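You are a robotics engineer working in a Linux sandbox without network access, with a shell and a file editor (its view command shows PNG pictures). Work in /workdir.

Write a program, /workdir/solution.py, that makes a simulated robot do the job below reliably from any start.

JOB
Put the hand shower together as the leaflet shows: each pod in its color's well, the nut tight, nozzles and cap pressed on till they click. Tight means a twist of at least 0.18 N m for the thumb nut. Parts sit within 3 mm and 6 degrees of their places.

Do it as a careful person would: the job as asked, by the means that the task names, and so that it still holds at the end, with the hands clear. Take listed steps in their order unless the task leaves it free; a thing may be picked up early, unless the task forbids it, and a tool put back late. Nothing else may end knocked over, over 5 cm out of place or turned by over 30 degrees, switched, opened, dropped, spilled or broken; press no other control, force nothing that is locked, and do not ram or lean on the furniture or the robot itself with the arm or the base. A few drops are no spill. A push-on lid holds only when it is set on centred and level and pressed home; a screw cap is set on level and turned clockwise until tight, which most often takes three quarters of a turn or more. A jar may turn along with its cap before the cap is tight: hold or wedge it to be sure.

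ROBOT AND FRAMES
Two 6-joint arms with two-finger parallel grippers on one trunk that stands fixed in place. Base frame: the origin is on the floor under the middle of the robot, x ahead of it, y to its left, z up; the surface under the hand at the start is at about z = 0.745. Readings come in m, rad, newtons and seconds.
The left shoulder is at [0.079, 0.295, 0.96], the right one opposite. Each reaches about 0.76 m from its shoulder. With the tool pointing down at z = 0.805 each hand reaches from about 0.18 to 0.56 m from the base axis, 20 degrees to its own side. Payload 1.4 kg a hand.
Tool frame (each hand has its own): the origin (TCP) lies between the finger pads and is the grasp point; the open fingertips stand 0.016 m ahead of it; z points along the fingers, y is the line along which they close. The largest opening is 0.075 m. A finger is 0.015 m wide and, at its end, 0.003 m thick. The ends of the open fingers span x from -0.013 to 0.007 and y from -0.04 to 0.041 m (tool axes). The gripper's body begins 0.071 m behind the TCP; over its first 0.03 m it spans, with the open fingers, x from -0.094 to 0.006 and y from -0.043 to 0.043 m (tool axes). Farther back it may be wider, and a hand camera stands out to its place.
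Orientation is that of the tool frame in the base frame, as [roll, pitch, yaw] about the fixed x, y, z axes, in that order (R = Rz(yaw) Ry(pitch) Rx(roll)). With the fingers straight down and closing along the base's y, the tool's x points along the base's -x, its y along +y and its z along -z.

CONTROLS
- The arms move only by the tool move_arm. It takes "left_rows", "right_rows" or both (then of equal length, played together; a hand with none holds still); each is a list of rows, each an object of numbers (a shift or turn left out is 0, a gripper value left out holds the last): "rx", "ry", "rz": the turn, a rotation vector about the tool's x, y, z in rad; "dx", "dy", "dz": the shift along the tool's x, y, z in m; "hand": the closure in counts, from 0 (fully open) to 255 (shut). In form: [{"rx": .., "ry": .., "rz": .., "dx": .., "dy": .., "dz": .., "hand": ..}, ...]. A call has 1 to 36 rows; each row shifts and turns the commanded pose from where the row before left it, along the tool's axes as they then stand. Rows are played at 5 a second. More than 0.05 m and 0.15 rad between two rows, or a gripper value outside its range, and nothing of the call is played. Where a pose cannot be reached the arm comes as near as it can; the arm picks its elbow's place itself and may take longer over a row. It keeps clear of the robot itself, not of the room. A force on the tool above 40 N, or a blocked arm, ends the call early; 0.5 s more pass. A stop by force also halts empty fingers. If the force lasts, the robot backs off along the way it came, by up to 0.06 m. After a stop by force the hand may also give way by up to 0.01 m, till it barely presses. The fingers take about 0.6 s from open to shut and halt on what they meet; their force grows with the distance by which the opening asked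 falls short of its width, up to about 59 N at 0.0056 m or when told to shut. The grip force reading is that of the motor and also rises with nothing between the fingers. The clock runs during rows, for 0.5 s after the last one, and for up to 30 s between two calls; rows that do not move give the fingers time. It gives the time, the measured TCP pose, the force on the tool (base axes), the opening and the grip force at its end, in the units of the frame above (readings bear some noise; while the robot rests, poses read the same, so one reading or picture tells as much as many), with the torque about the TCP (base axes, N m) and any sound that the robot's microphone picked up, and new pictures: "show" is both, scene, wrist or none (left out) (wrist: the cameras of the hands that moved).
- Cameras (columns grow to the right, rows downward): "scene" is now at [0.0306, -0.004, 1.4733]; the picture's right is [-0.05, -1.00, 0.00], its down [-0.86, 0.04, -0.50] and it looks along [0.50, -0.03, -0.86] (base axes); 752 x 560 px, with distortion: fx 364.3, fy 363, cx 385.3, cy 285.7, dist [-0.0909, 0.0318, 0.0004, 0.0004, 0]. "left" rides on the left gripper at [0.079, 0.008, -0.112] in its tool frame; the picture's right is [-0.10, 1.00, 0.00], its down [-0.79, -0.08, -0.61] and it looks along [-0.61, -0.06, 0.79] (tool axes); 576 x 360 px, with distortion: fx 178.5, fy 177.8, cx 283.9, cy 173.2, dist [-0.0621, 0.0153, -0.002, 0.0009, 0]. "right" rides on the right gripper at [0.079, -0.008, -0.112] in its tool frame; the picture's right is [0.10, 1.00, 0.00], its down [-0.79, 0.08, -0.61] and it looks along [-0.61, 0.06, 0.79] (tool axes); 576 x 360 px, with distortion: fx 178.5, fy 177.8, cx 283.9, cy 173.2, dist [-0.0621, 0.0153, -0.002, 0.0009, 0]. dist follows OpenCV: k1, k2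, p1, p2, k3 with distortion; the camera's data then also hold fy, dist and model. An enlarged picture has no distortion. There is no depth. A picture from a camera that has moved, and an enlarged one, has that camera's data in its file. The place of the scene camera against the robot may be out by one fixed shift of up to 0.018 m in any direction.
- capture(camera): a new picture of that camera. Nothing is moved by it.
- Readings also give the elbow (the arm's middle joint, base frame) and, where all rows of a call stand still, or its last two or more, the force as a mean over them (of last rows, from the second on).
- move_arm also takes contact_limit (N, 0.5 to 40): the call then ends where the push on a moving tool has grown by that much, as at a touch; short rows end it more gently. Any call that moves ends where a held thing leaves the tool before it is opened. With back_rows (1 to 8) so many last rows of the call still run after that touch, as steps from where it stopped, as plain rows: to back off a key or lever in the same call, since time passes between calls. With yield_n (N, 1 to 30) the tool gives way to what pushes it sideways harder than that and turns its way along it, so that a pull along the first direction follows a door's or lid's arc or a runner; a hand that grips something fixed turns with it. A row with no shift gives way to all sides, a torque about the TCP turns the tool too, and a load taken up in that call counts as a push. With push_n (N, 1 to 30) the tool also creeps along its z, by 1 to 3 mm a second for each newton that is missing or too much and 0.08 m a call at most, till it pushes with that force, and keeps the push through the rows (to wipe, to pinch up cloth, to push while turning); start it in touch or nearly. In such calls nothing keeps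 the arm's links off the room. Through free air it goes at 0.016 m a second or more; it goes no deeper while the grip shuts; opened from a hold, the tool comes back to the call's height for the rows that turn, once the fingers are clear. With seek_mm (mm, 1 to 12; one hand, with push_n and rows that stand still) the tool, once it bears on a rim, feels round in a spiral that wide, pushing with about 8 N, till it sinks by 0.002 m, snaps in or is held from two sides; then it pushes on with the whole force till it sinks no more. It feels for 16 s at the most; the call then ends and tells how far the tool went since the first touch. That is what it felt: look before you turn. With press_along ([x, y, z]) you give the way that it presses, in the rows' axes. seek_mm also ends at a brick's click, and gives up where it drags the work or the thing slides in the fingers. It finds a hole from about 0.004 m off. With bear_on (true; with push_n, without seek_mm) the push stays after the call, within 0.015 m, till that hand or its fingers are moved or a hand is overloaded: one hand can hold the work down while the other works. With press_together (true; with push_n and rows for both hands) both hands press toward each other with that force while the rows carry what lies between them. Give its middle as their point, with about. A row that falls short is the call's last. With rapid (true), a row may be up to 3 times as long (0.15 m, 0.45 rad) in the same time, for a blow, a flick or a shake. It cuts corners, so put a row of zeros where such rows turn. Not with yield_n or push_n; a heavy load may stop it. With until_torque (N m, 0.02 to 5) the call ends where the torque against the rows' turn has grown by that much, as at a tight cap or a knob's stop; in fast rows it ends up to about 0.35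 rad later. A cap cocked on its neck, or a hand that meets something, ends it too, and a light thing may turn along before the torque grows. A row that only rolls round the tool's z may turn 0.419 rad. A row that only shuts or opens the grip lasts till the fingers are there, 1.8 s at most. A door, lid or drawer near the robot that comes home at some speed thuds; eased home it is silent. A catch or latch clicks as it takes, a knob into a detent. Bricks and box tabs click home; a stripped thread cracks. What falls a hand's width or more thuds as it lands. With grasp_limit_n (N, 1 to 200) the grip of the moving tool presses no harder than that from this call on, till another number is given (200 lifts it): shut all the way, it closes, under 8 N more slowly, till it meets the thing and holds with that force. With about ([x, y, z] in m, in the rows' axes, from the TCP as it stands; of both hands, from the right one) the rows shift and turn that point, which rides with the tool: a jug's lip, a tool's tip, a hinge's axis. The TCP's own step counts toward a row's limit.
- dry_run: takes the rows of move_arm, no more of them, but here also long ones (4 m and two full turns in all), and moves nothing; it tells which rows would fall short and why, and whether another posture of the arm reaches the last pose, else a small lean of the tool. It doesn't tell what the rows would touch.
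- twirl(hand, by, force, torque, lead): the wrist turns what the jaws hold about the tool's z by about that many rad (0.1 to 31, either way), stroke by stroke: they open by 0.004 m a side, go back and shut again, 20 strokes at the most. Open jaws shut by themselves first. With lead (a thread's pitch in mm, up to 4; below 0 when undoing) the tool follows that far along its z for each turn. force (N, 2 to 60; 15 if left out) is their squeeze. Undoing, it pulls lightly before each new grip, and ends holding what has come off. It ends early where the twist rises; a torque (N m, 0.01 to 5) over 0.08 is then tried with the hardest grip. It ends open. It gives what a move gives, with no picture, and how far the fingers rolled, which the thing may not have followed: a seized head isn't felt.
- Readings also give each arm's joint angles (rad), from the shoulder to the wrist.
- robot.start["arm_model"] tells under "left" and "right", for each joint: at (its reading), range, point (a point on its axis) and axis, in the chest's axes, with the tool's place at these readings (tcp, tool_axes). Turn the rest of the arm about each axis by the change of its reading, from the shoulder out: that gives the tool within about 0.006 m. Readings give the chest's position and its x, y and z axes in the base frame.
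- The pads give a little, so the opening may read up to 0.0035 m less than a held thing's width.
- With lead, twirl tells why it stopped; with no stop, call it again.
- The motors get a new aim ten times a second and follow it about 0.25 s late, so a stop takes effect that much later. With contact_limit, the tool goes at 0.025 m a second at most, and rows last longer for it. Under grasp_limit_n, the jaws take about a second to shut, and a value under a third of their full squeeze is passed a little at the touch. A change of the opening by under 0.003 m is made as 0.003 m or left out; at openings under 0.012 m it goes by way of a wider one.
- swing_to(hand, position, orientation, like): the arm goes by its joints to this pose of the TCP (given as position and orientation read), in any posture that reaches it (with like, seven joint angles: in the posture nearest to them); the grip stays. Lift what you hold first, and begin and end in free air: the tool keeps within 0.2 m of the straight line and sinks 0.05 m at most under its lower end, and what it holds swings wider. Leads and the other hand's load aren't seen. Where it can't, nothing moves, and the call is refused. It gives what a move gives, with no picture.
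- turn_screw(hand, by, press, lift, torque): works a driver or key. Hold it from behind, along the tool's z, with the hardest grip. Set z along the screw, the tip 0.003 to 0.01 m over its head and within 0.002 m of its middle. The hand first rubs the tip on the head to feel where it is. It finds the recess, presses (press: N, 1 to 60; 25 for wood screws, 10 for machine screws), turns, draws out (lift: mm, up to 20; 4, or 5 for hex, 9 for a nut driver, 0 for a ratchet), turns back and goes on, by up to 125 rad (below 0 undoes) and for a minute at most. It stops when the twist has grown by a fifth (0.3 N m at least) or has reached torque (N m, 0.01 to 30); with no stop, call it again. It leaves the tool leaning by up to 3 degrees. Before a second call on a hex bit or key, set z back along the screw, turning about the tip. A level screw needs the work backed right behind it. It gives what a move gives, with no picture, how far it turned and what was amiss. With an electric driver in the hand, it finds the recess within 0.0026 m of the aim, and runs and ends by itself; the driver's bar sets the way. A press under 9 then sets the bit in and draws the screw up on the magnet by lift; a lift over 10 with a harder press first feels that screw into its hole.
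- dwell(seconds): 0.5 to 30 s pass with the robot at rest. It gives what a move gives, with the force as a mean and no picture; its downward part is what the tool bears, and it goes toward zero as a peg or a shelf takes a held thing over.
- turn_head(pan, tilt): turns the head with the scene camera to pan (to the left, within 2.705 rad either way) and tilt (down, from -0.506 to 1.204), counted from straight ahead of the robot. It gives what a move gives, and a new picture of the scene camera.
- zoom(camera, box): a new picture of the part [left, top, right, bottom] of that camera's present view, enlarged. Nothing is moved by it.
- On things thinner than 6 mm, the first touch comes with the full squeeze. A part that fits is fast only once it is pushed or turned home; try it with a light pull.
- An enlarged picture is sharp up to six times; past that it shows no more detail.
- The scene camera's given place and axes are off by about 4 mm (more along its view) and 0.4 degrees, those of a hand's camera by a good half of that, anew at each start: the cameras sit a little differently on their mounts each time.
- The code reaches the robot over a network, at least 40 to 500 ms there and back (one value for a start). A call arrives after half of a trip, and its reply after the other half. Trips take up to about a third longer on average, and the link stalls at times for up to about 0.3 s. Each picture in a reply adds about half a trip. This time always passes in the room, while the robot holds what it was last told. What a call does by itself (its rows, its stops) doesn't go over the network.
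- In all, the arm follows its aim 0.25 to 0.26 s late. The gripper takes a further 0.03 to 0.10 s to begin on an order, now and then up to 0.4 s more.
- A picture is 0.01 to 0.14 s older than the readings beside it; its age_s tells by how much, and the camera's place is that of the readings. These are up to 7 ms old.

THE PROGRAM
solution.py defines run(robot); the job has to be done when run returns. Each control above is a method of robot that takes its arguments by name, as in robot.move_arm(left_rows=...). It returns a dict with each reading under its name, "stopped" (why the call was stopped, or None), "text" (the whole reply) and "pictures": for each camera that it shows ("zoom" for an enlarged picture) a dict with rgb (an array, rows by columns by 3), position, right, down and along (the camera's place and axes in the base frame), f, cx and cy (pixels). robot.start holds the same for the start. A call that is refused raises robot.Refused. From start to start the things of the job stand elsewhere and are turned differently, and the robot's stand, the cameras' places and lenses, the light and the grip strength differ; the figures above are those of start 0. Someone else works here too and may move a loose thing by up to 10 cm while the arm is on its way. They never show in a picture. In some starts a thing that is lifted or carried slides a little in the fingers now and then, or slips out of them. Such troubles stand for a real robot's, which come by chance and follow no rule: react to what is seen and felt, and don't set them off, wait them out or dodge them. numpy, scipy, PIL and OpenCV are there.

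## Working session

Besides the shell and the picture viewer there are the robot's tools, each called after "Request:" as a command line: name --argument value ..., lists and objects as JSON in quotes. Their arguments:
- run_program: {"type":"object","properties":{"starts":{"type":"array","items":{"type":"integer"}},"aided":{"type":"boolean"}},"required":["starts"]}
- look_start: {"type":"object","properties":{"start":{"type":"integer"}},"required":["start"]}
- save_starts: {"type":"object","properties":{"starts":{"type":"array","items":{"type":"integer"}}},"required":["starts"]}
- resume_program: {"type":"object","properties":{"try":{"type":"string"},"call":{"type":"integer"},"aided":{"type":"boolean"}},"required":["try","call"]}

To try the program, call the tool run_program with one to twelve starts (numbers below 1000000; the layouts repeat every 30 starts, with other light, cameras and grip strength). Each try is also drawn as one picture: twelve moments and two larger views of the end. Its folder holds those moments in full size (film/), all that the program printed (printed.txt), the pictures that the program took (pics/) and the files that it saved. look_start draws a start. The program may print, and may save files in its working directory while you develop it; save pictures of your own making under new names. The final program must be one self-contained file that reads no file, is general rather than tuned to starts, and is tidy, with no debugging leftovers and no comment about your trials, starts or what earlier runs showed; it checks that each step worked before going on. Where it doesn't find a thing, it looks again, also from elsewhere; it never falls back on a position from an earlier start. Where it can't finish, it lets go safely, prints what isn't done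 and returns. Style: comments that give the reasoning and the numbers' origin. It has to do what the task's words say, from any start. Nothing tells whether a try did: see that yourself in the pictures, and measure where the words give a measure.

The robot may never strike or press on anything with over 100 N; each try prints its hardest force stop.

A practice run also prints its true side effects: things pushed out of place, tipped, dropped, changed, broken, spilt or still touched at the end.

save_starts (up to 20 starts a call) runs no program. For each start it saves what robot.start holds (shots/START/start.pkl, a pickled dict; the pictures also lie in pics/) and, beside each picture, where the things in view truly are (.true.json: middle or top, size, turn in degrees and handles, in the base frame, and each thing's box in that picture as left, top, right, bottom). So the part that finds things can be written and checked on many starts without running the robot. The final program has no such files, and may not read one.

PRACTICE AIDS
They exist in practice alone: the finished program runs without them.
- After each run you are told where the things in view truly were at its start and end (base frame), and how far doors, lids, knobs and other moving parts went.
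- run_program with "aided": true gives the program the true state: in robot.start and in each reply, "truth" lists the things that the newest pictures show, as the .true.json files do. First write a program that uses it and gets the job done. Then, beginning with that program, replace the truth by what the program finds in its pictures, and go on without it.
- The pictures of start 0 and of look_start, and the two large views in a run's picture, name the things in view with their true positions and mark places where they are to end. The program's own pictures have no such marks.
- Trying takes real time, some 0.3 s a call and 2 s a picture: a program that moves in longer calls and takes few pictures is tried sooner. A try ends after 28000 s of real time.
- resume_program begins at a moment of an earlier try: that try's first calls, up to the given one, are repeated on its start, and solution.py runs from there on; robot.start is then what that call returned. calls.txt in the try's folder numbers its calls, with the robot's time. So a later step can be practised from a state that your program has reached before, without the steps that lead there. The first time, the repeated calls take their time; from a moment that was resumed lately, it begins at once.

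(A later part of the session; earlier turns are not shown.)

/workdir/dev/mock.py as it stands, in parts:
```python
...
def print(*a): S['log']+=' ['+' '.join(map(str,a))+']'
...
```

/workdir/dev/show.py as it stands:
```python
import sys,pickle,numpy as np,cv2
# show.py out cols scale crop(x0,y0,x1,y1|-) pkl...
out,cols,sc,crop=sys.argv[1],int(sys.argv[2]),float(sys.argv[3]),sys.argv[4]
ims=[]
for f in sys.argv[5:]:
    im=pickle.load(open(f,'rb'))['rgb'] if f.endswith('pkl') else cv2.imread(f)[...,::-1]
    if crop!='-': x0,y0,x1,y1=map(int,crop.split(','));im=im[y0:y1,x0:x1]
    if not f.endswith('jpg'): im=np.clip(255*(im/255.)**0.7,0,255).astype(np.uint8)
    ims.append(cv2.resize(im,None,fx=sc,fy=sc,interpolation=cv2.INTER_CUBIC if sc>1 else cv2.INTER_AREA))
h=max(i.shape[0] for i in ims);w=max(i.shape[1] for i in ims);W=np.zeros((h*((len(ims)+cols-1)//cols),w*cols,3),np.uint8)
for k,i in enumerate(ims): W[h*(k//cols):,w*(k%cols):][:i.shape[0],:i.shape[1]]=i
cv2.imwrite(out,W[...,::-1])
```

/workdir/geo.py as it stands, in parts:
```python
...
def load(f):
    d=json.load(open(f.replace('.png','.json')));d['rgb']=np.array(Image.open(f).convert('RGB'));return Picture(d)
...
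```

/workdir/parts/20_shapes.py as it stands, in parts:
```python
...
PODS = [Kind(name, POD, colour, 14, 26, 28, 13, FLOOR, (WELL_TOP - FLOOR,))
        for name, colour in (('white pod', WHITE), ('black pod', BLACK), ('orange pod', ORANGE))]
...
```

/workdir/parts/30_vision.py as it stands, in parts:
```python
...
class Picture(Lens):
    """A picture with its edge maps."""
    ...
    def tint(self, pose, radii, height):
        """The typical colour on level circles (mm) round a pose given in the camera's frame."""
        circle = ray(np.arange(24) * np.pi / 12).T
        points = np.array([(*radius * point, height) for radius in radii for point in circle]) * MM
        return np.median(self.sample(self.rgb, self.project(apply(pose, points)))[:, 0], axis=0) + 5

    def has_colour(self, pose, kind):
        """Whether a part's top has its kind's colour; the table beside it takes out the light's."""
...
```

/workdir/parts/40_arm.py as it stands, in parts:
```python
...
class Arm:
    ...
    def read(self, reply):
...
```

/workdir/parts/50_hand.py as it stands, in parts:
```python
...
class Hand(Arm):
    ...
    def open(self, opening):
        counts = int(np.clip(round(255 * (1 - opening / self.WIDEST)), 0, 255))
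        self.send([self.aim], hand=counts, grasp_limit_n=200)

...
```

```bash
cd /workdir && ls runs | tail -8; head -c 5500 runs/020_start93/log.txt | cut -c1-220
```

```text
019_start85
019_start88
020_start103
020_start107
020_start90
020_start91
020_start93
020_start96
  0     0  survey
  9     7   find  14 spreader plate@[465.6 449.6] spacer ring@[534.9 242.6] rotor@[307.2 180.5] face plate@[ 673.3 -241.1] body@[585.2  88.7] black pod@[427.5   8.8] orange pod@[425.9 352.5] cap@[342.1 -65.8] nozzle@[ 48
  9     7  CHECKPOINT survey 
  9     7  place_body
  9     7   approach left body@[585.2  88.7] (6.245,0.4189,1)
 10    22    travel left to [552.2  89.9 106.6] tcp[554.4  89.6 108.6] F[ 1.7  0.0 -0.1] Mz 0.04 w 74.9
 12    23    calibrate q0.61 n136 [ 0.7  1.2 -3.3 -0.5 -0.2 -0.5]
 14    24    measure body q0.63 n1482 dx [-1.2 -1.3  1.3  8.3  8.8 -4.3  0.8  1.4] at [584.0  87.4] 269.1 err [ 8.3  8.8 -4.3  0.8  1.4]
 14    24   ferry thumb nut@[302.1  87.4] ([[ 0.3  0.1  0.1  0.1  0.8]
 [ 0.3  0.1 )
 14    24    take left thumb nut@[302.1  87.4] (-0.7586,0,1)
 14    24     approach left thumb nut@[302.1  87.4] (-0.7586,0,1)
 15    29      travel left to [302.9  86.7  57.5] tcp[302.6  85.3  60.4] F[-0.4  0.5  0.3] Mz -0.02 w 22.0
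 17    30      measure thumb nut q0.55 n225 dx [ 0.8 -0.8  0.0 -1.5  1.6  1.9  0.2  0.3] at [302.9  86.6] -0.0 err [ 6.8 10.3 -2.4  1.0  1.7]
 18    33     move to [303.7  85.9  19.0] tcp[302.5  85.6  18.7] F[-0.1  0.3 -0.2] Mz 0.03 w 40.3
 19    33     measure thumb nut q0.50 n226 dx [ 0.1  0.2 -0.0 -0.3 -0.7 -0.9  0.2 -0.1] at [303.1  86.8] -0.0 err [ 6.5  9.7 -3.3  1.3  1.6]
 20    36     shut tcp[302.6  84.9  17.8] F[ 0.3 -0.4 -0.0] Mz 0.03 w 26.6
 21    38     move to [302.6  84.9  62.8] tcp[303.6  82.8  65.2] foot[302.9  83.4  47.4] lean 0.1 F[ 0.5 -0.1  0.5] Mz -0.08 w 26.6
 22    38     feel q0.48 n186 dx [ 0.4  0.2 -0.9  0.0 -0.6  0.0] grip [ 1.4  0.2 16.9]
 22    38    put left T[395.0 205.0]
 23    41     travel left to [396.5 204.4  61.9] tcp[396.2 204.1  63.3] foot[394.8 204.8  46.4] lean 0.5 F[ 1.1 -0.3  0.6] Mz 0.01 w 26.6
 24    41     feel q0.46 n186 dx [-0.0 -0.0 -0.1  0.0 -0.1  0.0] grip [ 1.3  0.2 16.9]
 25    43     move to [396.6 204.4  24.9] tcp[394.8 204.0  24.0] foot[393.3 204.5   7.2] lean 0.1 F[-0.9  0.2  1.2] Mz 0.04 w 26.6
 26    45     move to [396.6 204.4  11.9] tcp[396.4 203.9  15.3] foot[394.9 204.4  -1.5] lean 0.2 F[0.2 0.1 5.9] Mz 0.05 w 26.6
 29    49     move to [396.3 203.2  54.6] tcp[396.6 202.5  54.8] F[0.3 0.1 0.1] Mz 0.01 w 35.3
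 30    49     measure thumb nut q0.50 n226 dx [ 0.3 -0.9  0.0 -0.2  0.4  2.2 -0.0  0.0] at [395.2 203.5] 29.8 err [ 6.4 10.1 -1.1  1.2  1.6]
 30    49   take left body@[584.0  87.4] (6.267,0.4189,1)
 30    49    approach left body@[584.0  87.4] (6.267,0.4189,1)
 31    52     travel left to [551.0  87.9 106.6] tcp[549.8  86.8 105.9] F[0.7 0.3 0.0] Mz 0.02 w 35.3
 33    53     measure body q0.68 n1455 dx [-1.1  0.7  0.0  0.9 -0.6 -3.6 -0.2 -0.2] at [582.9  88.1] 269.1 err [ 7.3  9.6 -4.7  1.0  1.4]
 34    57    move to [577.5  88.2  44.6] tcp[576.4  84.2  48.5] F[-3.7  0.8  0.3] Mz -0.03 w 22.4
 35    57    measure body q0.64 n1262 dx [ 0.1  0.8  0.3 -0.3 -1.6  0.3  0.1  0.0] at [583.0  88.8] 269.4 err [ 7.0  8.0 -4.4  1.1  1.4]
 36    60    move to [578.4  92.6  42.2] tcp[578.4  89.4  45.0] F[-3.8  1.1 -0.8] Mz -0.02 w 22.4
 37    60    measure body q0.63 n1239 dx [ 0.1 -0.0  0.0 -0.0  0.0  0.2 -0.0  0.0] at [583.1  88.8] 269.4 err [ 7.0  8.0 -4.2  1.0  1.5]
 38    63    shut tcp[578.3  89.2  45.3] F[-0.7 -0.2  0.1] Mz -0.01 w 8.0
 39    65    move to [578.3  89.2  90.3] tcp[566.5  93.8  68.9] foot[568.6  94.8  23.4] lean 3.7 F[-3.1  1.5 -4.9] Mz 0.00 w 8.0
 40    65    feel q0.65 n1165 dx [ 0.3  0.2 -0.6 -0.0 -0.1  0.1] grip [14.6  0.2 42.6]
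 40    65   put left T[320.0  75.0]
 41    69    travel left to [315.9  75.7  99.9] tcp[309.4  82.9  92.9] foot[312.1  83.8  47.9] lean 2.8 F[ 2.2 -0.9 -4.2] Mz -0.03 w 7.7
 42    69    feel q0.65 n1169 dx [-0.0 -0.0 -0.1  0.2 -0.1  0.1] grip [14.6  0.1 42.6]
 43    71    move to [315.9  75.7  52.8] tcp[308.1  82.9  47.9] foot[310.7  83.7   3.0] lean 2.6 F[-0.4  2.7  1.2] Mz -0.11 w 8.0
 44    73    move to [315.9  75.7  39.8] tcp[308.5  84.2  44.1] foot[311.3  85.0  -0.8] lean 2.5 F[-4.8  4.7 12.7] Mz 0.02 w 8.0
 47    78    move to [308.2  84.2 106.8] tcp[310.0  83.2 109.3] F[ 0.5  0.0 -0.9] Mz 0.00 w 17.1
 48    78    measure body q0.68 n1484 dx [ 0.5 -0.2 -1.3 -1.0  0.4  0.2 -0.0  0.3] at [311.8  84.8] -99.9 err [ 6.0  8.4 -4.0  1.0  1.8]
 48    78  CHECKPOINT place_body 
 48    78  assemble
 48    78   take left white pod@[413.6 129.6] (-0.4753,0,1)
 48    78    approach left white pod@[413.6 129.6] (-0.4753,0,1)
 49    82     travel left to [414.5 129.2  57.5] tcp[414.7 128.5  56.5] F[-0.5 -0.3 -0.6] Mz 0.02 w 17.1
 51    84     measure white pod q0.76 n158 dx [ 0.1 -0.5  0.0 -0.1  0.7  1.3 -0.4 -0.0] at [413.7 129.1] -0.0 err [ 5.9  9.1 -2.7  0.7  1.8]
 52    86    move to [414.6 128.7  28.5] tcp[414.1 127.6  29.7] F[-1.6  0.8 -0.5] Mz 0.01 w 42.0
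 53    86    measure white pod q0.73 n157 dx [-0.4 -0.3  0.0  1.0  0.8  0.2 -0.0 -0.1] at [413.3 128.8] 0.0 err [ 6.9  9.9 -2.5  0.6  1.7]
 54    89    shut tcp[415.3 128.7  31.0] F[-1.9  0.9 -0.1] Mz 0.02 w 26.6
 55    91    move to [415.3 128.7  76.0] tcp[415.1 128.7  75.5] foot[413.4 129.6  44.5] lean 0.2 F[-0.6  0.5 -0.8] Mz 0.00 w 26.6
 56    91    feel q0.75 n108 dx [-1.6  0.0  0.4 -0.1 -1.3 -0.0] grip [ 0.3  0.0 31.5]
 57    94   travel left to [340.4  79.8 118.4] tcp[339.9  77.4 118.8] foot[338.7  77.6  87.4] lean 0.3 F[-0.9 -0.6 -0.4] Mz 0.01 w 26.6
 58 
```

```bash
cd /workdir && for n in 93 96 103 107 90 91; do echo == $n; grep -n "PRINT\|STOPPED" runs/020_start$n/log.txt | cut -c1-170; done; grep -n -B6 "not where it was" runs/020_start93/log.txt | grep "measure\|sight" | cut -c1-200 | head -20;  grep -n -B3 "not where it was" runs/020_start96/log.txt | grep "measure\|sight" | cut -c1-200 | head
```

```text
== 93
92: 76   122  PRINT Trouble: the black pod is not where it was.
105: 90   152  PRINT Trouble: the black pod is not where it was.
118:104   182  PRINT Trouble: the black pod is not where it was.
131:118   211  PRINT Trouble: the black pod is not where it was.
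144:132   241  PRINT Trouble: the black pod is not where it was.
158:148   273  PRINT Trouble: the black pod is not where it was.
161:152   285  PRINT Not done: black pod, orange pod, spacer ring, spreader plate, rotor, face plate, thumb nut, nozzle, nozzle, nozzle, nozzle, cap
== 96
57: 59   134  PRINT Trouble: the white pod is not where it was.
71: 75   164  PRINT Trouble: the white pod is not where it was.
85: 91   194  PRINT Trouble: the white pod is not where it was.
99:107   224  PRINT Trouble: the white pod is not where it was.
113:123   253  PRINT Trouble: the white pod is not where it was.
127:139   283  PRINT Trouble: the white pod is not where it was.
130:143   293  PRINT Not done: white pod, black pod, orange pod, spacer ring, spreader plate, rotor, face plate, thumb nut, nozzle, nozzle, nozzle, nozzle, cap
== 103
110: 97   149  PRINT Trouble: the black pod is not where it was.
498:403   750   STOPPED stopped in row 3 (right hand): the torque grew by the amount asked; the commanded pose is now the measured one
501:405   752   STOPPED stopped in row 3 (right hand): the torque grew by the amount asked; the commanded pose is now the measured one
630:500   905  PRINT Trouble: the nozzle is not in the fingers.
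648:518   936  PRINT Trouble: the nozzle is not where it was.
666:536   967  PRINT Trouble: the nozzle is not where it was.
690:560  1008  PRINT Trouble: the nozzle is not in the fingers.
715:585  1050  PRINT Trouble: the nozzle is not in the fingers.
736:606  1089  PRINT Trouble: the nozzle is not in the fingers.
739:610  1099  PRINT Not done: nozzle, nozzle, cap
== 107
132:106   170  PRINT Trouble: the black pod is not where it was.
407:305   485  PRINT Trouble: the body is not where it was.
614:494   878  PRINT Trouble: the nozzle is not in the fingers.
789:617  1084  PRINT The hand shower is assembled.
== 90
150:123   186     STOPPED stopped in row 6 (left hand): the held thing left the tool; the commanded pose is now the measured one
155:124   186  PRINT Trouble: stopped in row 6 (left hand): the held thing left the tool; the commanded pose is now the measured one.
211:168   256  PRINT Trouble: the spreader plate is not where it was.
496:423   748  PRINT Trouble: the nozzle cannot be set down as it is held.
520:448   794  PRINT Trouble: the nozzle is not in the fingers.
524:448   794  PRINT Trouble: the left arm cannot reach that far.
528:448   794  PRINT Trouble: the left arm cannot reach that far.
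532:448   794  PRINT Trouble: the left arm cannot reach that far.
536:448   794  PRINT Trouble: the left arm cannot reach that far.
540:449   801  PRINT Not done: tightening the thumb nut, nozzle, nozzle, nozzle, nozzle, cap
== 91
459:380   759   STOPPED stopped in row 4 (right hand): the torque grew by the amount asked; the commanded pose is now the measured one
462:382   761   STOPPED stopped in row 3 (right hand): the torque grew by the amount asked; the commanded pose is now the measured one
465:384   764   STOPPED stopped in row 3 (right hand): the torque grew by the amount asked; the commanded pose is now the measured one
468:386   766   STOPPED stopped in row 3 (right hand): the torque grew by the amount asked; the commanded pose is now the measured one
471:388   768   STOPPED stopped in row 3 (right hand): the torque grew by the amount asked; the commanded pose is now the measured one
474:390   770   STOPPED stopped in row 3 (right hand): the torque grew by the amount asked; the commanded pose is now the measured one
477:392   772   STOPPED stopped in row 3 (right hand): the torque grew by the amount asked; the commanded pose is now the measured one
480:394   775   STOPPED stopped in row 3 (right hand): the torque grew by the amount asked; the commanded pose is now the measured one
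483:396   777   STOPPED stopped in row 3 (right hand): the torque grew by the amount asked; the commanded pose is now the measured one
486:398   779   STOPPED stopped in row 3 (right hand): the torque grew by the amount asked; the commanded pose is now the measured one
490:401   782  PRINT Trouble: the thumb nut does not get tight.
501:420   817   STOPPED stopped in row 3 (right hand): the torque grew by the amount asked; the commanded pose is now the measured one
504:422   819   STOPPED stopped in row 3 (right hand): the torque grew by the amount asked; the commanded pose is now the measured one
507:424   822   STOPPED stopped in row 3 (right hand): the torque grew by the amount asked; the commanded pose is now the measured one
510:426   824   STOPPED stopped in row 3 (right hand): the torque grew by the amount asked; the commanded pose is now the measured one
513:428   826   STOPPED stopped in row 3 (right hand): the torque grew by the amount asked; the commanded pose is now the measured one
765:603  1127  PRINT The hand shower is assembled.
88- 76   122     measure black pod q0.15 n148 dx [ 7.8  4.5  0.0 -8.8 -5.1 -0.8 -0.0 -0.0] at [427.5   8.8] -0.0 err [ 6.3  9.4 -3.8  1.1  1.7]
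101- 90   152     measure black pod q0.78 n158 dx [-1.1 -0.2 -0.0  1.3  0.2 -0.6  0.2 -0.2] at [478.7 -12.1] -0.0 err [ 6.3  9.4 -3.8  1.1  1.7]
114-104   182     measure black pod q0.78 n157 dx [-1.2 -0.1 -0.0  1.4  0.1 -0.6  0.1 -0.2] at [478.7 -12.1] -0.0 err [ 6.3  9.4 -3.8  1.1  1.7]
127-118   211     measure black pod q0.80 n158 dx [-1.0 -0.2 -0.0  1.2  0.2 -0.7  0.2 -0.3] at [478.7 -12.1] -0.0 err [ 6.3  9.4 -3.8  1.1  1.7]
140-132   241     measure black pod q0.79 n158 dx [-1.0 -0.4 -0.0  1.2  0.4 -0.4  0.1 -0.2] at [478.7 -12.1] -0.0 err [ 6.3  9.4 -3.8  1.1  1.7]
153-146   270     measure black pod q0.78 n158 dx [-1.0 -0.4 -0.0  1.1  0.4 -0.8  0.2 -0.3] at [477.8 -12.5] -0.0 err [ 7.4  9.8 -4.6  1.3  1.5]
155-148   273    measure black pod q0.68 n158 dx [-0.1 -0.0  0.0  0.1  0.1  0.1  0.1  0.1] at [477.8 -12.5] -0.0 err [ 7.4  9.8 -4.6  1.3  1.5]
52- 57   130     measure white pod q0.77 n157 dx [-0.5 -3.6  0.0  0.7  4.4  5.7  0.6  0.6] at [385.9 326.4] 0.0 err [ 6.3  6.2 -0.6 -0.9 -0.1]
54- 59   134    measure white pod q0.63 n158 dx [-0.1 -0.2 -0.0  0.4  0.3 -1.1 -0.0  0.1] at [385.9 326.4] 0.0 err [ 6.3  6.2 -0.6 -0.9 -0.1]
66- 73   160     measure white pod q0.72 n158 dx [-0.3 -2.2 -0.0  0.2  1.4  0.0  0.2  0.1] at [386.1 327.8] -0.0 err [ 6.6  7.6 -0.5 -0.8 -0.0]
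68- 75   164    measure white pod q0.63 n158 dx [-0.2 -0.0 -0.0  0.3  0.0 -1.0 -0.1  0.1] at [386.1 327.8] -0.0 err [ 6.6  7.6 -0.5 -0.8 -0.0]
80- 89   191     measure white pod q0.76 n158 dx [-0.4 -1.3 -0.0  0.2  0.6  0.1  0.0 -0.1] at [386.1 328.7] -0.0 err [ 6.7  8.2 -0.4 -0.7 -0.1]
82- 91   194    measure white pod q0.61 n158 dx [-0.0 -0.2 -0.0  0.1  0.2 -0.9  0.0  0.1] at [386.1 328.7] -0.0 err [ 6.7  8.2 -0.4 -0.7 -0.1]
94-105   220     measure white pod q0.74 n158 dx [-0.1 -0.6 -0.0  0.1  0.2 -0.1  0.1  0.0] at [386.4 329.5] -0.0 err [ 6.8  8.4 -0.5 -0.6 -0.1]
96-107   224    measure white pod q0.64 n158 dx [-0.3 -0.4 -0.0  0.3  0.4 -1.1 -0.1  0.1] at [386.4 329.5] -0.0 err [ 6.8  8.4 -0.5 -0.6 -0.1]
108-121   250     measure white pod q0.74 n158 dx [-0.0 -1.3 -0.0  0.0  0.4  0.2  0.0  0.0] at [386.4 328.7] -0.0 err [ 6.8  8.8 -0.4 -0.6 -0.1]
110-123   253    measure white pod q0.60 n158 dx [-0.0 -0.1 -0.0  0.0  0.1 -0.6  0.1  0.0] at [386.4 328.7] -0.0 err [ 6.8  8.8 -0.4 -0.6 -0.1]
```

```bash
cd /workdir && cat > dev/c1.py <<'E'
import glob,pickle,sys,re
exec(''.join(open(f).read() for f in sorted(glob.glob('/workdir/parts/*.py'))))
np.set_printoptions(precision=2,suppress=True,linewidth=200)
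for d in sorted(glob.glob('/workdir/runs/020_*')):
  for l in open(d+'/log.txt'):
    m=re.match(r'\s*(\d+)\s+\d+\s+measure (\w+ pod) q([\d.]+)',l)
    if not m or float(m[3])<0.3: continue
    p=pickle.load(open(d+'/fit/%03d.pkl'%int(m[1]),'rb'));r=p['rec'][0]
    pic=Picture(dict(rgb=p['rgb'],position=[0,0,0],right=[1,0,0],down=[0,1,0],along=[0,0,1],f=p['f'][0],fy=p['f'][1],cx=p['c'][0],cy=p['c'][1]))
    k=[k for k in PODS if k.name==m[2]][0]
    top=pic.tint(r['T'],(11,12.5),26);bg=pic.tint(r['T'],(30,36),13)
    print(d[-4:],m[1],m[2],m[3],top,bg,top/bg,pic.has_colour(r['T'],k))
E
./py dev/c1.py | awk 'NR%1==0' | cut -c1-130; ./py dev/show.py v/a.png 3 0.7 - runs/020_start93/fit/090.jpg runs/020_start96/fit/059.jpg runs/020_start96/fit/057.jpg
```

```text
t103 17 orange pod 0.77 [147.55  77.21  37.21] [105.36 101.26  95.91] [1.4  0.76 0.39] True
t103 19 orange pod 0.70 [114.34  59.77  28.34] [81.45 79.7  75.95] [1.4  0.75 0.37] True
t103 31 orange pod 0.78 [114.25  59.15  24.95] [104.23 100.34  95.16] [1.1  0.59 0.26] True
t103 71 white pod 0.73 [153.15 142.61 130.09] [108.16 104.08 100.18] [1.42 1.37 1.3 ] True
t103 73 white pod 0.70 [116.69 107.88  97.84] [87.71 84.21 81.22] [1.33 1.28 1.2 ] True
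t103 95 black pod 0.49 [27.16 25.69 25.31] [105.78 101.11  97.58] [0.26 0.25 0.26] True
t103 97 black pod 0.53 [21.94 20.61 20.  ] [89.01 86.02 83.1 ] [0.25 0.24 0.24] False
t103 111 black pod 0.73 [26.69 24.8  24.87] [102.7   99.73  95.67] [0.26 0.25 0.26] True
t103 113 black pod 0.62 [21.16 19.99 19.63] [84.65 82.12 79.45] [0.25 0.24 0.25] True
t103 115 black pod 0.63 [21.19 19.96 19.96] [84.95 82.12 79.51] [0.25 0.24 0.25] True
t103 143 orange pod 0.77 [112.43  56.66  22.51] [102.08  98.48  93.6 ] [1.1  0.58 0.24] True
t103 145 orange pod 0.68 [73.67 37.89 12.46] [80.66 77.32 73.86] [0.91 0.49 0.17] True
t107 34 white pod 0.54 [137.11 127.85 124.46] [114.17 112.35 117.06] [1.2  1.14 1.06] True
t107 36 white pod 0.55 [63.37 58.86 57.45] [68.46 66.76 67.03] [0.93 0.88 0.86] True
t107 38 white pod 0.60 [74.25 69.02 68.02] [84.94 81.67 85.09] [0.87 0.85 0.8 ] True
t107 40 white pod 0.53 [55.5  52.33 51.24] [56.38 54.39 55.58] [0.98 0.96 0.92] True
t107 42 white pod 0.56 [70.99 65.06 64.51] [79.52 76.47 76.92] [0.89 0.85 0.84] True
t107 53 white pod 0.63 [131.33 123.31 120.28] [118.5  116.95 121.57] [1.11 1.05 0.99] True
t107 59 white pod 0.74 [141.9  140.82 143.86] [ 98.26 103.08 110.15] [1.44 1.37 1.31] True
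t107 61 white pod 0.73 [112.99 111.8  113.76] [83.3  87.02 93.68] [1.36 1.28 1.21] True
t107 102 black pod 0.64 [37.52 36.31 37.83] [95.66 93.74 97.96] [0.39 0.39 0.39] True
t107 104 black pod 0.62 [20.78 20.46 20.93] [82.7  81.33 86.34] [0.25 0.25 0.24] True
t107 106 black pod 0.57 [18.16 17.67 19.34] [76.96 75.36 79.43] [0.24 0.23 0.24] False
t107 120 black pod 0.76 [37.18 36.67 37.57] [ 96.3   95.69 100.71] [0.39 0.38 0.37] True
t107 122 black pod 0.58 [19.22 18.63 20.18] [75.39 74.27 77.76] [0.25 0.25 0.26] True
t107 148 orange pod 0.79 [152.24  84.1   42.12] [107.9  110.48 118.83] [1.41 0.76 0.35] True
t107 150 orange pod 0.74 [113.72  63.68  31.64] [90.19 93.84 99.81] [1.26 0.68 0.32] True
rt90 43 white pod 0.74 [114.92 109.52 101.19] [88.62 90.93 93.51] [1.3  1.2  1.08] True
rt90 45 white pod 0.69 [89.03 84.63 78.03] [84.48 85.36 86.51] [1.05 0.99 0.9 ] True
rt90 66 black pod 0.77 [36.47 35.57 35.39] [104.13 105.16 106.26] [0.35 0.34 0.33] True
rt90 68 black pod 0.70 [26.8  26.22 25.73] [81.77 83.21 83.08] [0.33 0.32 0.31] True
rt90 92 orange pod 0.79 [126.39  66.38  26.87] [93.77 94.74 95.39] [1.35 0.7  0.28] True
rt90 94 orange pod 0.72 [104.73  56.12  24.42] [90.3  91.05 91.56] [1.16 0.62 0.27] True
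rt91 17 black pod 0.79 [44.11 43.07 42.57] [116.44 117.53 114.86] [0.38 0.37 0.37] True
rt91 19 black pod 0.60 [29.1  28.29 27.64] [85.5  84.37 82.62] [0.34 0.34 0.33] True
rt91 30 black pod 0.78 [32.78 31.39 30.27] [108.7  109.44 107.15] [0.3  0.29 0.28] True
rt91 36 orange pod 0.77 [101.9   52.28  21.48] [86.96 84.59 83.77] [1.17 0.62 0.26] True
rt91 38 orange pod 0.71 [96.17 50.43 20.72] [80.48 79.58 76.29] [1.19 0.63 0.27] True
rt91 50 orange pod 0.80 [121.42  63.87  30.26] [96.28 95.99 94.37] [1.26 0.67 0.32] True
rt91 72 white pod 0.72 [164.17 159.01 148.03] [99.5  99.12 98.09] [1.65 1.6  1.51] True
rt91 74 white pod 0.64 [98.57 92.42 83.22] [78.76 77.53 76.25] [1.25 1.19 1.09] True
rt91 97 black pod 0.79 [37.81 36.45 35.74] [105.1  105.16 103.25] [0.36 0.35 0.35] True
rt91 99 black pod 0.64 [29.33 28.04 27.37] [90.39 90.28 88.44] [0.32 0.31 0.31] True
rt91 142 orange pod 0.75 [123.78  66.03  28.9 ] [100.46 100.44  98.08] [1.23 0.66 0.29] True
rt91 144 orange pod 0.63 [99.57 50.66 22.48] [89.21 89.05 87.87] [1.12 0.57 0.26] True
rt93 51 white pod 0.76 [149.79 143.63 134.17] [124.29 123.37 119.54] [1.21 1.16 1.12] True
rt93 53 white pod 0.73 [119.31 115.36 108.62] [108.91 108.32 106.7 ] [1.1  1.06 1.02] True
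rt93 90 black pod 0.78 [50.43 48.58 47.45] [85.46 99.68 97.38] [0.59 0.49 0.49] False
rt93 104 black pod 0.78 [50.94 48.91 48.28] [85.77 99.95 97.6 ] [0.59 0.49 0.49] False
rt93 118 black pod 0.80 [53.3  52.22 50.27] [ 84.94 104.13 101.39] [0.63 0.5  0.5 ] False
rt93 132 black pod 0.79 [51.33 49.46 48.66] [80.89 96.35 94.82] [0.63 0.51 0.51] False
rt93 146 black pod 0.78 [46.48 45.04 43.53] [74.38 84.01 82.14] [0.62 0.54 0.53] True
rt93 148 black pod 0.68 [39.03 36.79 36.3 ] [67.1  79.83 79.08] [0.58 0.46 0.46] False
rt96 57 white pod 0.77 [247.95 249.24 251.13] [180.49 191.55 203.42] [1.37 1.3  1.23] True
rt96 59 white pod 0.63 [96.99 96.21 96.75] [145.26 154.49 162.03] [0.67 0.62 0.6 ] False
rt96 73 white pod 0.72 [206.31 208.94 209.92] [164.   173.89 184.78] [1.26 1.2  1.14] True
rt96 75 white pod 0.63 [85.35 83.36 83.77] [128.33 136.18 144.84] [0.67 0.61 0.58] False
rt96 89 white pod 0.76 [227.22 230.29 232.43] [168.94 178.09 188.99] [1.34 1.29 1.23] True
rt96 91 white pod 0.61 [92.27 92.01 92.1 ] [137.28 144.58 154.03] [0.67 0.64 0.6 ] False
rt96 105 white pod 0.74 [219.88 221.42 224.61] [166.82 175.73 187.1 ] [1.32 1.26 1.2 ] True
rt96 107 white pod 0.64 [97.18 95.44 95.91] [145.74 154.96 163.06] [0.67 0.62 0.59] False
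rt96 121 white pod 0.74 [214.53 217.13 219.09] [164.14 173.33 183.77] [1.31 1.25 1.19] True
rt96 123 white pod 0.60 [87.69 86.56 87.84] [136.93 144.2  154.01] [0.64 0.6  0.57] False
rt96 137 white pod 0.75 [216.62 217.92 219.38] [165.48 176.1  185.55] [1.31 1.24 1.18] True
rt96 139 white pod 0.60 [88.73 87.2  87.94] [143.23 151.04 159.71] [0.62 0.58 0.55] False
```

View /workdir/v/a.png

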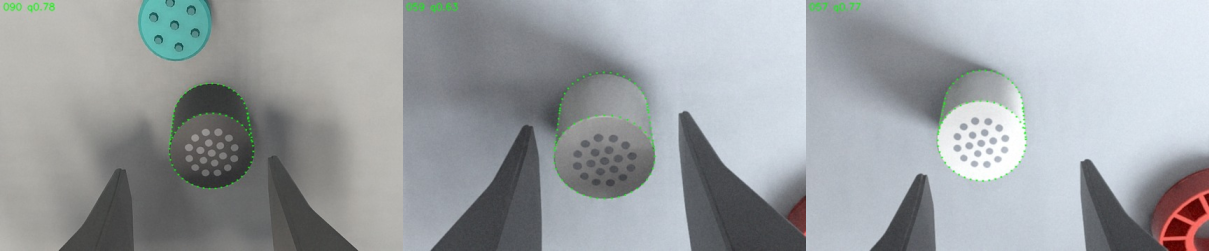

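```bash
cd /workdir && sed -n 612,692p runs/020_start103/log.txt | cut -c1-200
```

```text
489   877   inspect nozzle q0.78 n110 [-0.1 -0.1  0.5  0.0] model h 48.0
489   877  CHECKPOINT assemble nozzle
489   877  assemble
489   877   ferry nozzle@[ 683.6 -137.7]
489   877    take right nozzle@[ 683.6 -137.7] (0.2578,0.6981,1)
489   877     approach right nozzle@[ 683.6 -137.7] (0.2578,0.6981,1)
491   891      travel right to [ 647.9 -147.1   54.5] tcp[ 646.1 -146.5   54.4] F[-0.3 -0.4 -0.3] Mz -0.01 w 29.6
493   892      measure nozzle q0.49 n111 dx [-4.7 -1.9 -0.0  4.8  1.9 -1.6  0.2 -0.2] at [ 678.9 -139.6] -0.0 err [19.6  3.7 -5.4 -1.5 -0.4]
494   895     move to [ 670.0 -142.0   21.5] tcp[ 670.6 -140.7   22.9] F[-0.3 -0.4 -0.2] Mz 0.02 w 35.5
495   895     measure nozzle q0.34 n111 dx [-0.7 -0.4 -0.0  1.4  0.9  0.5  0.1  0.0] at [ 678.2 -140.0] -0.0 err [21.1  4.6 -4.9 -1.3 -0.4]
496   898     move to [ 667.9 -143.9   19.9] tcp[ 666.1 -142.5   19.2] F[ 0.9  0.6 -0.8] Mz 0.04 w 35.5
497   898     measure nozzle q0.30 n111 dx [-0.4 -0.7 -0.0  0.2  0.5  0.2  0.1 -0.0] at [ 677.8 -140.7] -0.0 err [21.3  5.1 -4.7 -1.3 -0.4]
498   901     inch [ 3.3 -1.4] tcp[ 667.6 -143.7   19.9] F[-2.0 -0.8  0.1] Mz 0.00 w 35.5
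499   903     shut tcp[ 667.7 -143.6   20.0] F[-1.6 -0.3 -0.1] Mz 0.01 w 0.0
500   905     move to [ 667.7 -143.6   65.0] tcp[ 667.0 -142.9   61.7] foot[ 677.1 -140.4   41.7] lean 0.2 F[-1.9 -0.9 -1.4] Mz 0.00 w 0.0
500   905    !! take Trouble('the nozzle is not in the fingers')
500   905   !! ferry Trouble('the nozzle is not in the fingers')
500   905  !! assemble Trouble('the nozzle is not in the fingers')
500   905  PRINT Trouble: the nozzle is not in the fingers.
500   905  withdraw
503   909   move to [ 667.0 -142.4  121.1] tcp[ 668.8 -142.1  119.5] F[-0.6 -1.0 -0.5] Mz 0.05 w 10.1
503   909  survey
511   916   find  4 body@[366.9 -23.6] cap@[ 434.8 -408.6] nozzle@[ 695.3 -261.4] nozzle@[ 683.6 -137.7]
511   916  assemble
511   916   ferry nozzle@[ 683.6 -137.7]
511   916    take right nozzle@[ 683.6 -137.7] (0.2553,0.6981,1)
511   916     approach right nozzle@[ 683.6 -137.7] (0.2553,0.6981,1)
512   929      travel right to [ 647.9 -147.0   54.5] tcp[ 648.0 -145.2   56.1] F[-2.4 -0.7 -1.1] Mz 0.03 w 10.1
514   930      measure nozzle q0.52 n111 dx [-3.3 -0.6  0.0  0.7  0.2 -0.5 -0.1 -0.1] at [ 680.3 -138.3] 0.0 err [22.0  5.2 -5.2 -1.4 -0.5]
515   933     move to [ 671.4 -140.6   21.5] tcp[ 672.4 -140.6   22.8] F[-2.7 -0.7  0.1] Mz 0.01 w 35.9
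516   933     measure nozzle q0.33 n111 dx [-0.7 -0.3 -0.0  0.6  0.3  0.7  0.1  0.0] at [ 679.5 -138.6] 0.0 err [22.6  5.5 -4.5 -1.3 -0.5]
517   936     move to [ 669.7 -141.2   19.8] tcp[ 668.4 -141.4   19.0] F[-2.6 -0.1 -0.3] Mz 0.00 w 35.9
518   936     measure nozzle q0.29 n111 dx [-0.5 -0.4 -0.0  0.3  0.2 -0.2  0.0 -0.0] at [ 679.5 -138.6] 0.0 err [22.6  5.5 -4.5 -1.3 -0.5]
518   936    !! take Trouble('the nozzle is not where it was')
518   936   !! ferry Trouble('the nozzle is not where it was')
518   936  !! assemble Trouble('the nozzle is not where it was')
518   936  PRINT Trouble: the nozzle is not where it was.
518   936  withdraw
521   940   move to [ 668.4 -141.3  121.1] tcp[ 669.1 -141.5  118.0] F[-0.6 -0.4  0.1] Mz -0.01 w 45.0
521   940  survey
529   948   find  4 body@[366.9 -23.6] nozzle@[ 695.3 -261.4] cap@[ 434.8 -408.7] nozzle@[ 683.5 -137.7]
529   948  assemble
529   948   ferry nozzle@[ 683.5 -137.7]
529   948    take right nozzle@[ 683.5 -137.7] (0.2552,0.6981,1)
529   948     approach right nozzle@[ 683.5 -137.7] (0.2552,0.6981,1)
530   960      travel right to [ 647.8 -147.0   54.5] tcp[ 649.2 -146.6   54.7] F[ 0.3 -0.4 -0.3] Mz -0.03 w 45.0
532   961      measure nozzle q0.50 n112 dx [-1.2  0.2  0.0  0.3  0.0 -0.6 -0.0 -0.1] at [ 682.3 -137.6] 0.0 err [22.9  5.5 -5.1 -1.3 -0.5]
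533   964     move to [ 673.4 -139.9   21.5] tcp[ 675.4 -140.7   24.2] F[-1.0  0.3  0.2] Mz 0.03 w 35.9
534   964     measure nozzle q0.33 n112 dx [-0.9 -0.1  0.0  0.9  0.0  0.6  0.0 -0.0] at [ 681.4 -137.6] 0.0 err [23.9  5.5 -4.5 -1.3 -0.6]
535   967     move to [ 670.5 -139.4   19.1] tcp[ 671.6 -139.9   19.4] F[ 0.3 -0.7  0.5] Mz 0.00 w 35.9
536   967     measure nozzle q0.29 n111 dx [-0.4 -0.5  0.0  0.1  0.2  0.3 -0.0 -0.0] at [ 681.4 -137.6] 0.0 err [23.9  5.5 -4.5 -1.3 -0.6]
536   967    !! take Trouble('the nozzle is not where it was')
536   967   !! ferry Trouble('the nozzle is not where it was')
536   967  !! assemble Trouble('the nozzle is not where it was')
536   967  PRINT Trouble: the nozzle is not where it was.
536   967  withdraw
539   972   move to [ 672.7 -140.1  121.1] tcp[ 674.4 -140.2  118.0] F[-1.0 -0.9 -0.9] Mz 0.01 w 45.0
539   972  survey
547   979   find  4 body@[366.9 -23.6] nozzle@[ 695.3 -261.4] cap@[ 434.8 -408.7] nozzle@[ 683.6 -137.7]
547   979  assemble
547   979   ferry nozzle@[ 683.6 -137.7]
547   979    take right nozzle@[ 683.6 -137.7] (0.2556,0.6981,1)
547   979     approach right nozzle@[ 683.6 -137.7] (0.2556,0.6981,1)
548   993      travel right to [ 647.9 -147.0   54.5] tcp[ 647.3 -146.4   54.6] F[-1.4 -0.7 -0.4] Mz -0.02 w 45.0
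550   994      measure nozzle q0.54 n111 dx [-1.1 -0.6  0.0  0.3  0.2 -1.0 -0.0 -0.1] at [ 682.4 -138.3] 0.0 err [24.2  5.7 -5.5 -1.3 -0.7]
551   997     move to [ 673.5 -140.6   21.5] tcp[ 674.6 -140.6   23.3] F[-2.9 -0.9 -0.9] Mz -0.01 w 35.9
552   997     measure nozzle q0.32 n111 dx [-0.9 -0.1 -0.0  1.0  0.1  0.5  0.1 -0.1] at [ 681.5 -138.4] 0.0 err [25.1  5.8 -5.0 -1.2 -0.7]
553   999     move to [ 671.3 -140.8   19.7] tcp[ 670.8 -141.2   18.7] F[-1.4 -0.1 -0.7] Mz 0.00 w 35.9
554   999     measure nozzle q0.30 n111 dx [-0.5 -0.2  0.0  0.2  0.1  0.1  0.0 -0.0] at [ 681.0 -138.5] 0.0 err [25.4  5.9 -4.9 -1.2 -0.7]
555  1002     move to [ 673.0 -140.7   22.8] tcp[ 674.0 -140.6   22.7] F[-2.9 -1.2  0.1] Mz 0.05 w 35.9
556  1002     measure nozzle q0.33 n111 dx [ 0.2 -0.0  0.0 -0.1 -0.0  0.0  0.0  0.0] at [ 681.2 -138.6] 0.0 err [25.3  5.9 -4.8 -1.2 -0.7]
557  1004     move to [ 671.9 -141.0   20.4] tcp[ 671.8 -140.8   20.6] F[0.7 0.5 0.2] Mz 0.05 w 35.9
558  1004     measure nozzle q0.30 n111 dx [ 0.0  0.1  0.0 -0.0 -0.0  0.0  0.0  0.0] at [ 681.2 -138.4] 0.0 err [25.2  5.8 -4.8 -1.1 -0.7]
559  1006     shut tcp[ 672.2 -141.4   20.9] F[ 1.9  0.4 -0.1] Mz -0.03 w 0.0
560  1008     move to [ 672.2 -141.4   65.9] tcp[ 673.1 -141.1   62.6] foot[ 682.2 -138.8   41.7] lean 0.3 F[ 5.2  1.1 -0.4] Mz 0.04 w 0.0
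560  1008    !! take Trouble('the nozzle is not in the fingers')
560  1008   !! ferry Trouble('the nozzle is not in the fingers')
560  1008  !! assemble Trouble('the nozzle is not in the fingers')
560  1008  PRINT Trouble: the nozzle is not in the fingers.
560  1008  withdraw
563  1012   move to [ 672.4 -141.3  121.1] tcp[ 673.4 -141.2  119.2] F[ 4.3 -0.4  0.7] Mz 0.03 w 10.1
```

```bash
cd /workdir && ./py dev/show.py v/a.png 3 0.85 - runs/020_start103/fit/{493,495,497,550,552,558}.jpg; ls runs/020_start103/ runs/020_start103/pics | head -30; sed -n 600,616p runs/020_start107/log.txt | cut -c1-200;  sed -n 470,525p runs/020_start90/log.txt | cut -c1-200
```

```text
runs/020_start103/:
calls.txt
ck_139.pkl
ck_165.pkl
ck_196.pkl
ck_232.pkl
ck_276.pkl
ck_308.pkl
ck_329.pkl
ck_414.pkl
ck_437.pkl
ck_489.pkl
ck_65.pkl
ck_9.pkl
ck_92.pkl
film
film.png
fit
log.txt
pics
printed.txt
solution.py

runs/020_start103/pics:
000_left.json
000_left.png
000_right.json
000_right.png
000_scene.json
000_scene.png
486   861   inspect nozzle q0.64 n110 [ 0.1 -0.1  2.9 -0.0] model h 48.0
486   861  CHECKPOINT assemble nozzle
486   861  assemble
486   861   take left nozzle@[475.8 157.2] (-0.3313,0,1)
486   861    approach left nozzle@[475.8 157.2] (-0.3313,0,1)
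487   867     travel left to [476.7 156.9  57.5] tcp[477.5 156.3  54.8] F[-0.5 -0.1 -0.3] Mz 0.00 w 29.5
489   868     measure nozzle q0.85 n110 dx [-1.3  1.8  0.0  0.5 -0.8 -0.3 -0.1  0.1] at [474.5 159.1] 0.0 err [ 6.0 -2.6 -4.3 -0.6  2.6]
490   870    move to [475.5 158.7  24.5] tcp[476.8 156.7  25.6] F[-3.5  1.2 -1.1] Mz -0.03 w 35.5
491   870    measure nozzle q0.74 n110 dx [-0.1  0.4  0.0  0.1 -0.5  0.2 -0.0  0.0] at [474.5 159.5] 0.0 err [ 6.1 -3.1 -4.1 -0.6  2.7]
492   874    inch [-1.8  2.9] tcp[472.7 160.2  28.0] F[ 0.9 -0.5  0.4] Mz -0.02 w 35.5
493   876    shut tcp[471.5 158.9  33.0] F[ 0.0 -0.1  1.6] Mz 0.01 w 0.5
494   878    move to [471.5 158.9  78.0] tcp[472.3 157.5  76.4] foot[474.6 157.1  43.4] lean 0.5 F[ 0.4 -0.8 -0.1] Mz 0.00 w 0.4
494   878   !! take Trouble('the nozzle is not in the fingers')
494   878  !! assemble Trouble('the nozzle is not in the fingers')
494   878  PRINT Trouble: the nozzle is not in the fingers.
494   878  withdraw
497   882   move to [472.4 157.0 120.4] tcp[474.6 156.2 120.8] F[-0.1  0.2 -0.4] Mz 0.01 w 8.8
402   720     roll -99 twist 0.26 h 65.9 tcp[392.9  20.3  86.3] F[ 2.0 -1.2  8.7] Mz 0.31 w 26.2
403   721     roll -100 twist 0.29 h 65.9 tcp[392.7  20.5  86.1] F[ 3.2 -1.2  8.5] Mz 0.34 w 26.2
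406   725   move to [396.5  19.1 115.6] tcp[400.3  15.7 114.2] F[-0.5 -0.1 -0.9] Mz -0.03 w 45.1
407   725   measure body q0.61 n904 dx [ 0.6 -0.2  0.3 -0.1  0.0 -0.6  0.2 -0.1] at [392.9  20.0] 278.1 err [ 2.6  9.0 -6.1  2.5  0.5]
407   725   inspect face plate q0.72 n450 [ 0.0  0.0 -0.0 -0.5] model h 36.0
408   725   measure body q0.64 n905 dx [-0.1  0.0  0.1  0.0 -0.0  0.0  0.1  0.0] at [392.8  20.0] 278.2 err [ 2.6  9.0 -6.1  2.6  0.5]
408   725   inspect thumb nut q0.61 n226 [-0.1  0.4  0.7 -0.0] model h 65.5
408   725  CHECKPOINT tighten thumb nut
408   725  assemble
408   725   take left nozzle@[325.4 -48.4] (-1.461,0,1)
408   725    approach left nozzle@[325.4 -48.4] (-1.461,0,1)
409   731     travel left to [325.5 -49.4  57.5] tcp[326.5 -51.7  56.7] F[-1.4  1.3 -1.1] Mz -0.03 w 45.1
411   732     measure nozzle q0.78 n110 dx [-4.1 -3.4 -0.0  0.8  0.7 -1.4 -0.0  0.0] at [321.3 -51.8] -0.0 err [ 3.4  9.7 -7.4  2.6  0.5]
412   735    move to [321.4 -52.8  24.5] tcp[324.5 -58.0  26.6] F[-1.2  1.2  0.2] Mz -0.03 w 36.0
413   735    measure nozzle q0.77 n110 dx [ 0.0  0.3 -0.0 -0.0 -0.2 -0.2 -0.1 -0.0] at [321.3 -51.4] -0.0 err [ 3.4  9.4 -7.7  2.5  0.5]
414   737    move to [319.3 -49.2  23.3] tcp[317.7 -49.7  15.4] F[ 0.2 -0.8 -1.7] Mz 0.01 w 36.0
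415   737    measure nozzle q0.74 n110 dx [-0.4 -0.7  0.0  0.2  0.3 -0.1 -0.1  0.0] at [320.9 -52.2] -0.0 err [ 3.6  9.8 -7.8  2.4  0.5]
416   739    move to [322.7 -55.7  30.1] tcp[329.0 -63.5  33.2] F[-1.0  0.1  0.2] Mz 0.02 w 36.0
417   739    measure nozzle q0.79 n110 dx [ 0.5  1.0  0.0 -0.2 -0.4  0.1 -0.1 -0.0] at [321.5 -51.2] -0.0 err [ 3.3  9.4 -7.6  2.3  0.5]
418   742    move to [317.0 -45.3  19.1] tcp[319.5 -51.2  18.6] F[ 0.5 -1.5 -0.5] Mz 0.00 w 36.0
419   742    measure nozzle q0.74 n110 dx [-0.2 -0.6  0.0  0.1  0.2  0.0 -0.1  0.0] at [321.3 -51.8] -0.0 err [ 3.4  9.6 -7.6  2.2  0.5]
420   745    inch [ 1.4 -2.4] tcp[318.1 -48.4  18.7] F[ 1.6 -2.5  0.5] Mz 0.00 w 36.0
421   746    shut tcp[318.0 -48.4  18.7] F[ 1.1 -1.8 -0.1] Mz -0.03 w 19.9
422   748    move to [318.0 -48.4  63.7] tcp[320.8 -52.5  63.4] foot[321.1 -56.3  44.7] lean 0.3 F[ 0.7 -0.7  0.2] Mz -0.01 w 19.9
423   748    feel q0.56 n61 dx [ 0.3 -0.1  0.2 -0.0  0.2 -0.0] grip [-3.5 -0.1 18.9]
423   748  !! assemble Trouble('the nozzle cannot be set down as it is held')
423   748  PRINT Trouble: the nozzle cannot be set down as it is held.
423   748  withdraw
424   751   move to [321.1 -52.2 123.9] tcp[325.3 -54.9 123.0] foot[325.5 -58.4 104.1] lean 0.3 F[ 0.6 -0.8 -1.0] Mz 0.00 w 19.9
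424   751   put left T[321.3 -51.8]
425   754    travel left to [319.4 -48.8  73.9] tcp[320.8 -53.2  72.5] foot[322.6 -56.1  53.6] lean 0.2 F[-2.0  2.4  0.0] Mz 0.00 w 19.9
426   754    feel q0.54 n63 dx [-0.2  0.1  0.2  0.0  0.1 -0.0] grip [-3.7  0.1 19.1]
427   755    move to [319.2 -48.7  27.1] tcp[320.1 -52.6  29.8] foot[322.2 -55.6  10.7] lean 0.2 F[-0.9  0.3  1.0] Mz 0.00 w 19.9
428   757    move to [319.2 -48.7  14.1] tcp[318.9 -50.2  17.5] foot[320.7 -52.9  -1.7] lean 1.2 F[-0.6 -1.6  2.7] Mz -0.04 w 19.9
431   762    move to [325.6 -61.3  61.8] tcp[329.9 -67.5  63.8] F[-0.8 -0.7  0.2] Mz -0.03 w 29.0
432   762    measure nozzle q0.82 n110 dx [ 5.4 -9.0  0.0 -1.4  2.4 -0.2 -0.1  0.0] at [326.1 -61.9] 30.0 err [ 2.0 12.0 -7.8  2.1  0.5]
432   762  survey
440   770   find  6 body@[393.6  24.0] cap@[ 682.4 -291.6] nozzle@[333.2 -61.0] nozzle@[ 290.2 -166.3] nozzle@[ 340.4 -184.4] nozzle@[652.6 -92.1]
440   770  assemble
440   770   take left nozzle@[333.2 -61.0] (-0.9423,0,1)
440   770    approach left nozzle@[333.2 -61.0] (-0.9423,0,1)
441   783     travel left to [333.8 -61.8  57.5] tcp[333.9 -66.1  58.1] F[-2.7  3.7 -1.3] Mz -0.01 w 29.0
443   784     measure nozzle q0.85 n110 dx [-5.4 -0.1  0.0  0.8  0.0  0.2 -0.1  0.0] at [327.8 -61.0] 0.0 err [ 2.8 12.0 -7.7  2.0  0.5]
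444   787    move to [328.4 -61.8  24.5] tcp[329.6 -66.0  23.6] F[ 0.1 -0.6 -0.6] Mz -0.04 w 36.0
445   787    measure nozzle q0.75 n110 dx [-0.5 -0.8  0.0  0.3  0.5  0.1 -0.0  0.0] at [327.3 -61.8] 0.0 err [ 3.2 12.5 -7.5  1.9  0.6]
446   790    inch [-2.4  2.6] tcp[321.1 -54.1  23.3] F[ 1.7  0.1 -0.9] Mz 0.01 w 36.0
447   792    shut tcp[320.6 -53.6  24.2] F[-0.1 -0.4  0.2] Mz 0.03 w 17.1
448   794    move to [320.6 -53.6  69.2] tcp[324.0 -57.7  68.8] foot[330.0 -66.4  44.6] lean 0.1 F[-1.0  1.5 -0.7] Mz 0.01 w 16.8
448   794   !! take Trouble('the nozzle is not in the fingers')
448   794  !! assemble Trouble('the nozzle is not in the fingers')
448   794  PRINT Trouble: the nozzle is not in the fingers.
448   794  withdraw
448   794   !! move Trouble('the left arm cannot reach that far')
448   794  !! withdraw Trouble('the left arm cannot reach that far')
448   794  PRINT Trouble: the left arm cannot reach that far.
448   794  withdraw
```

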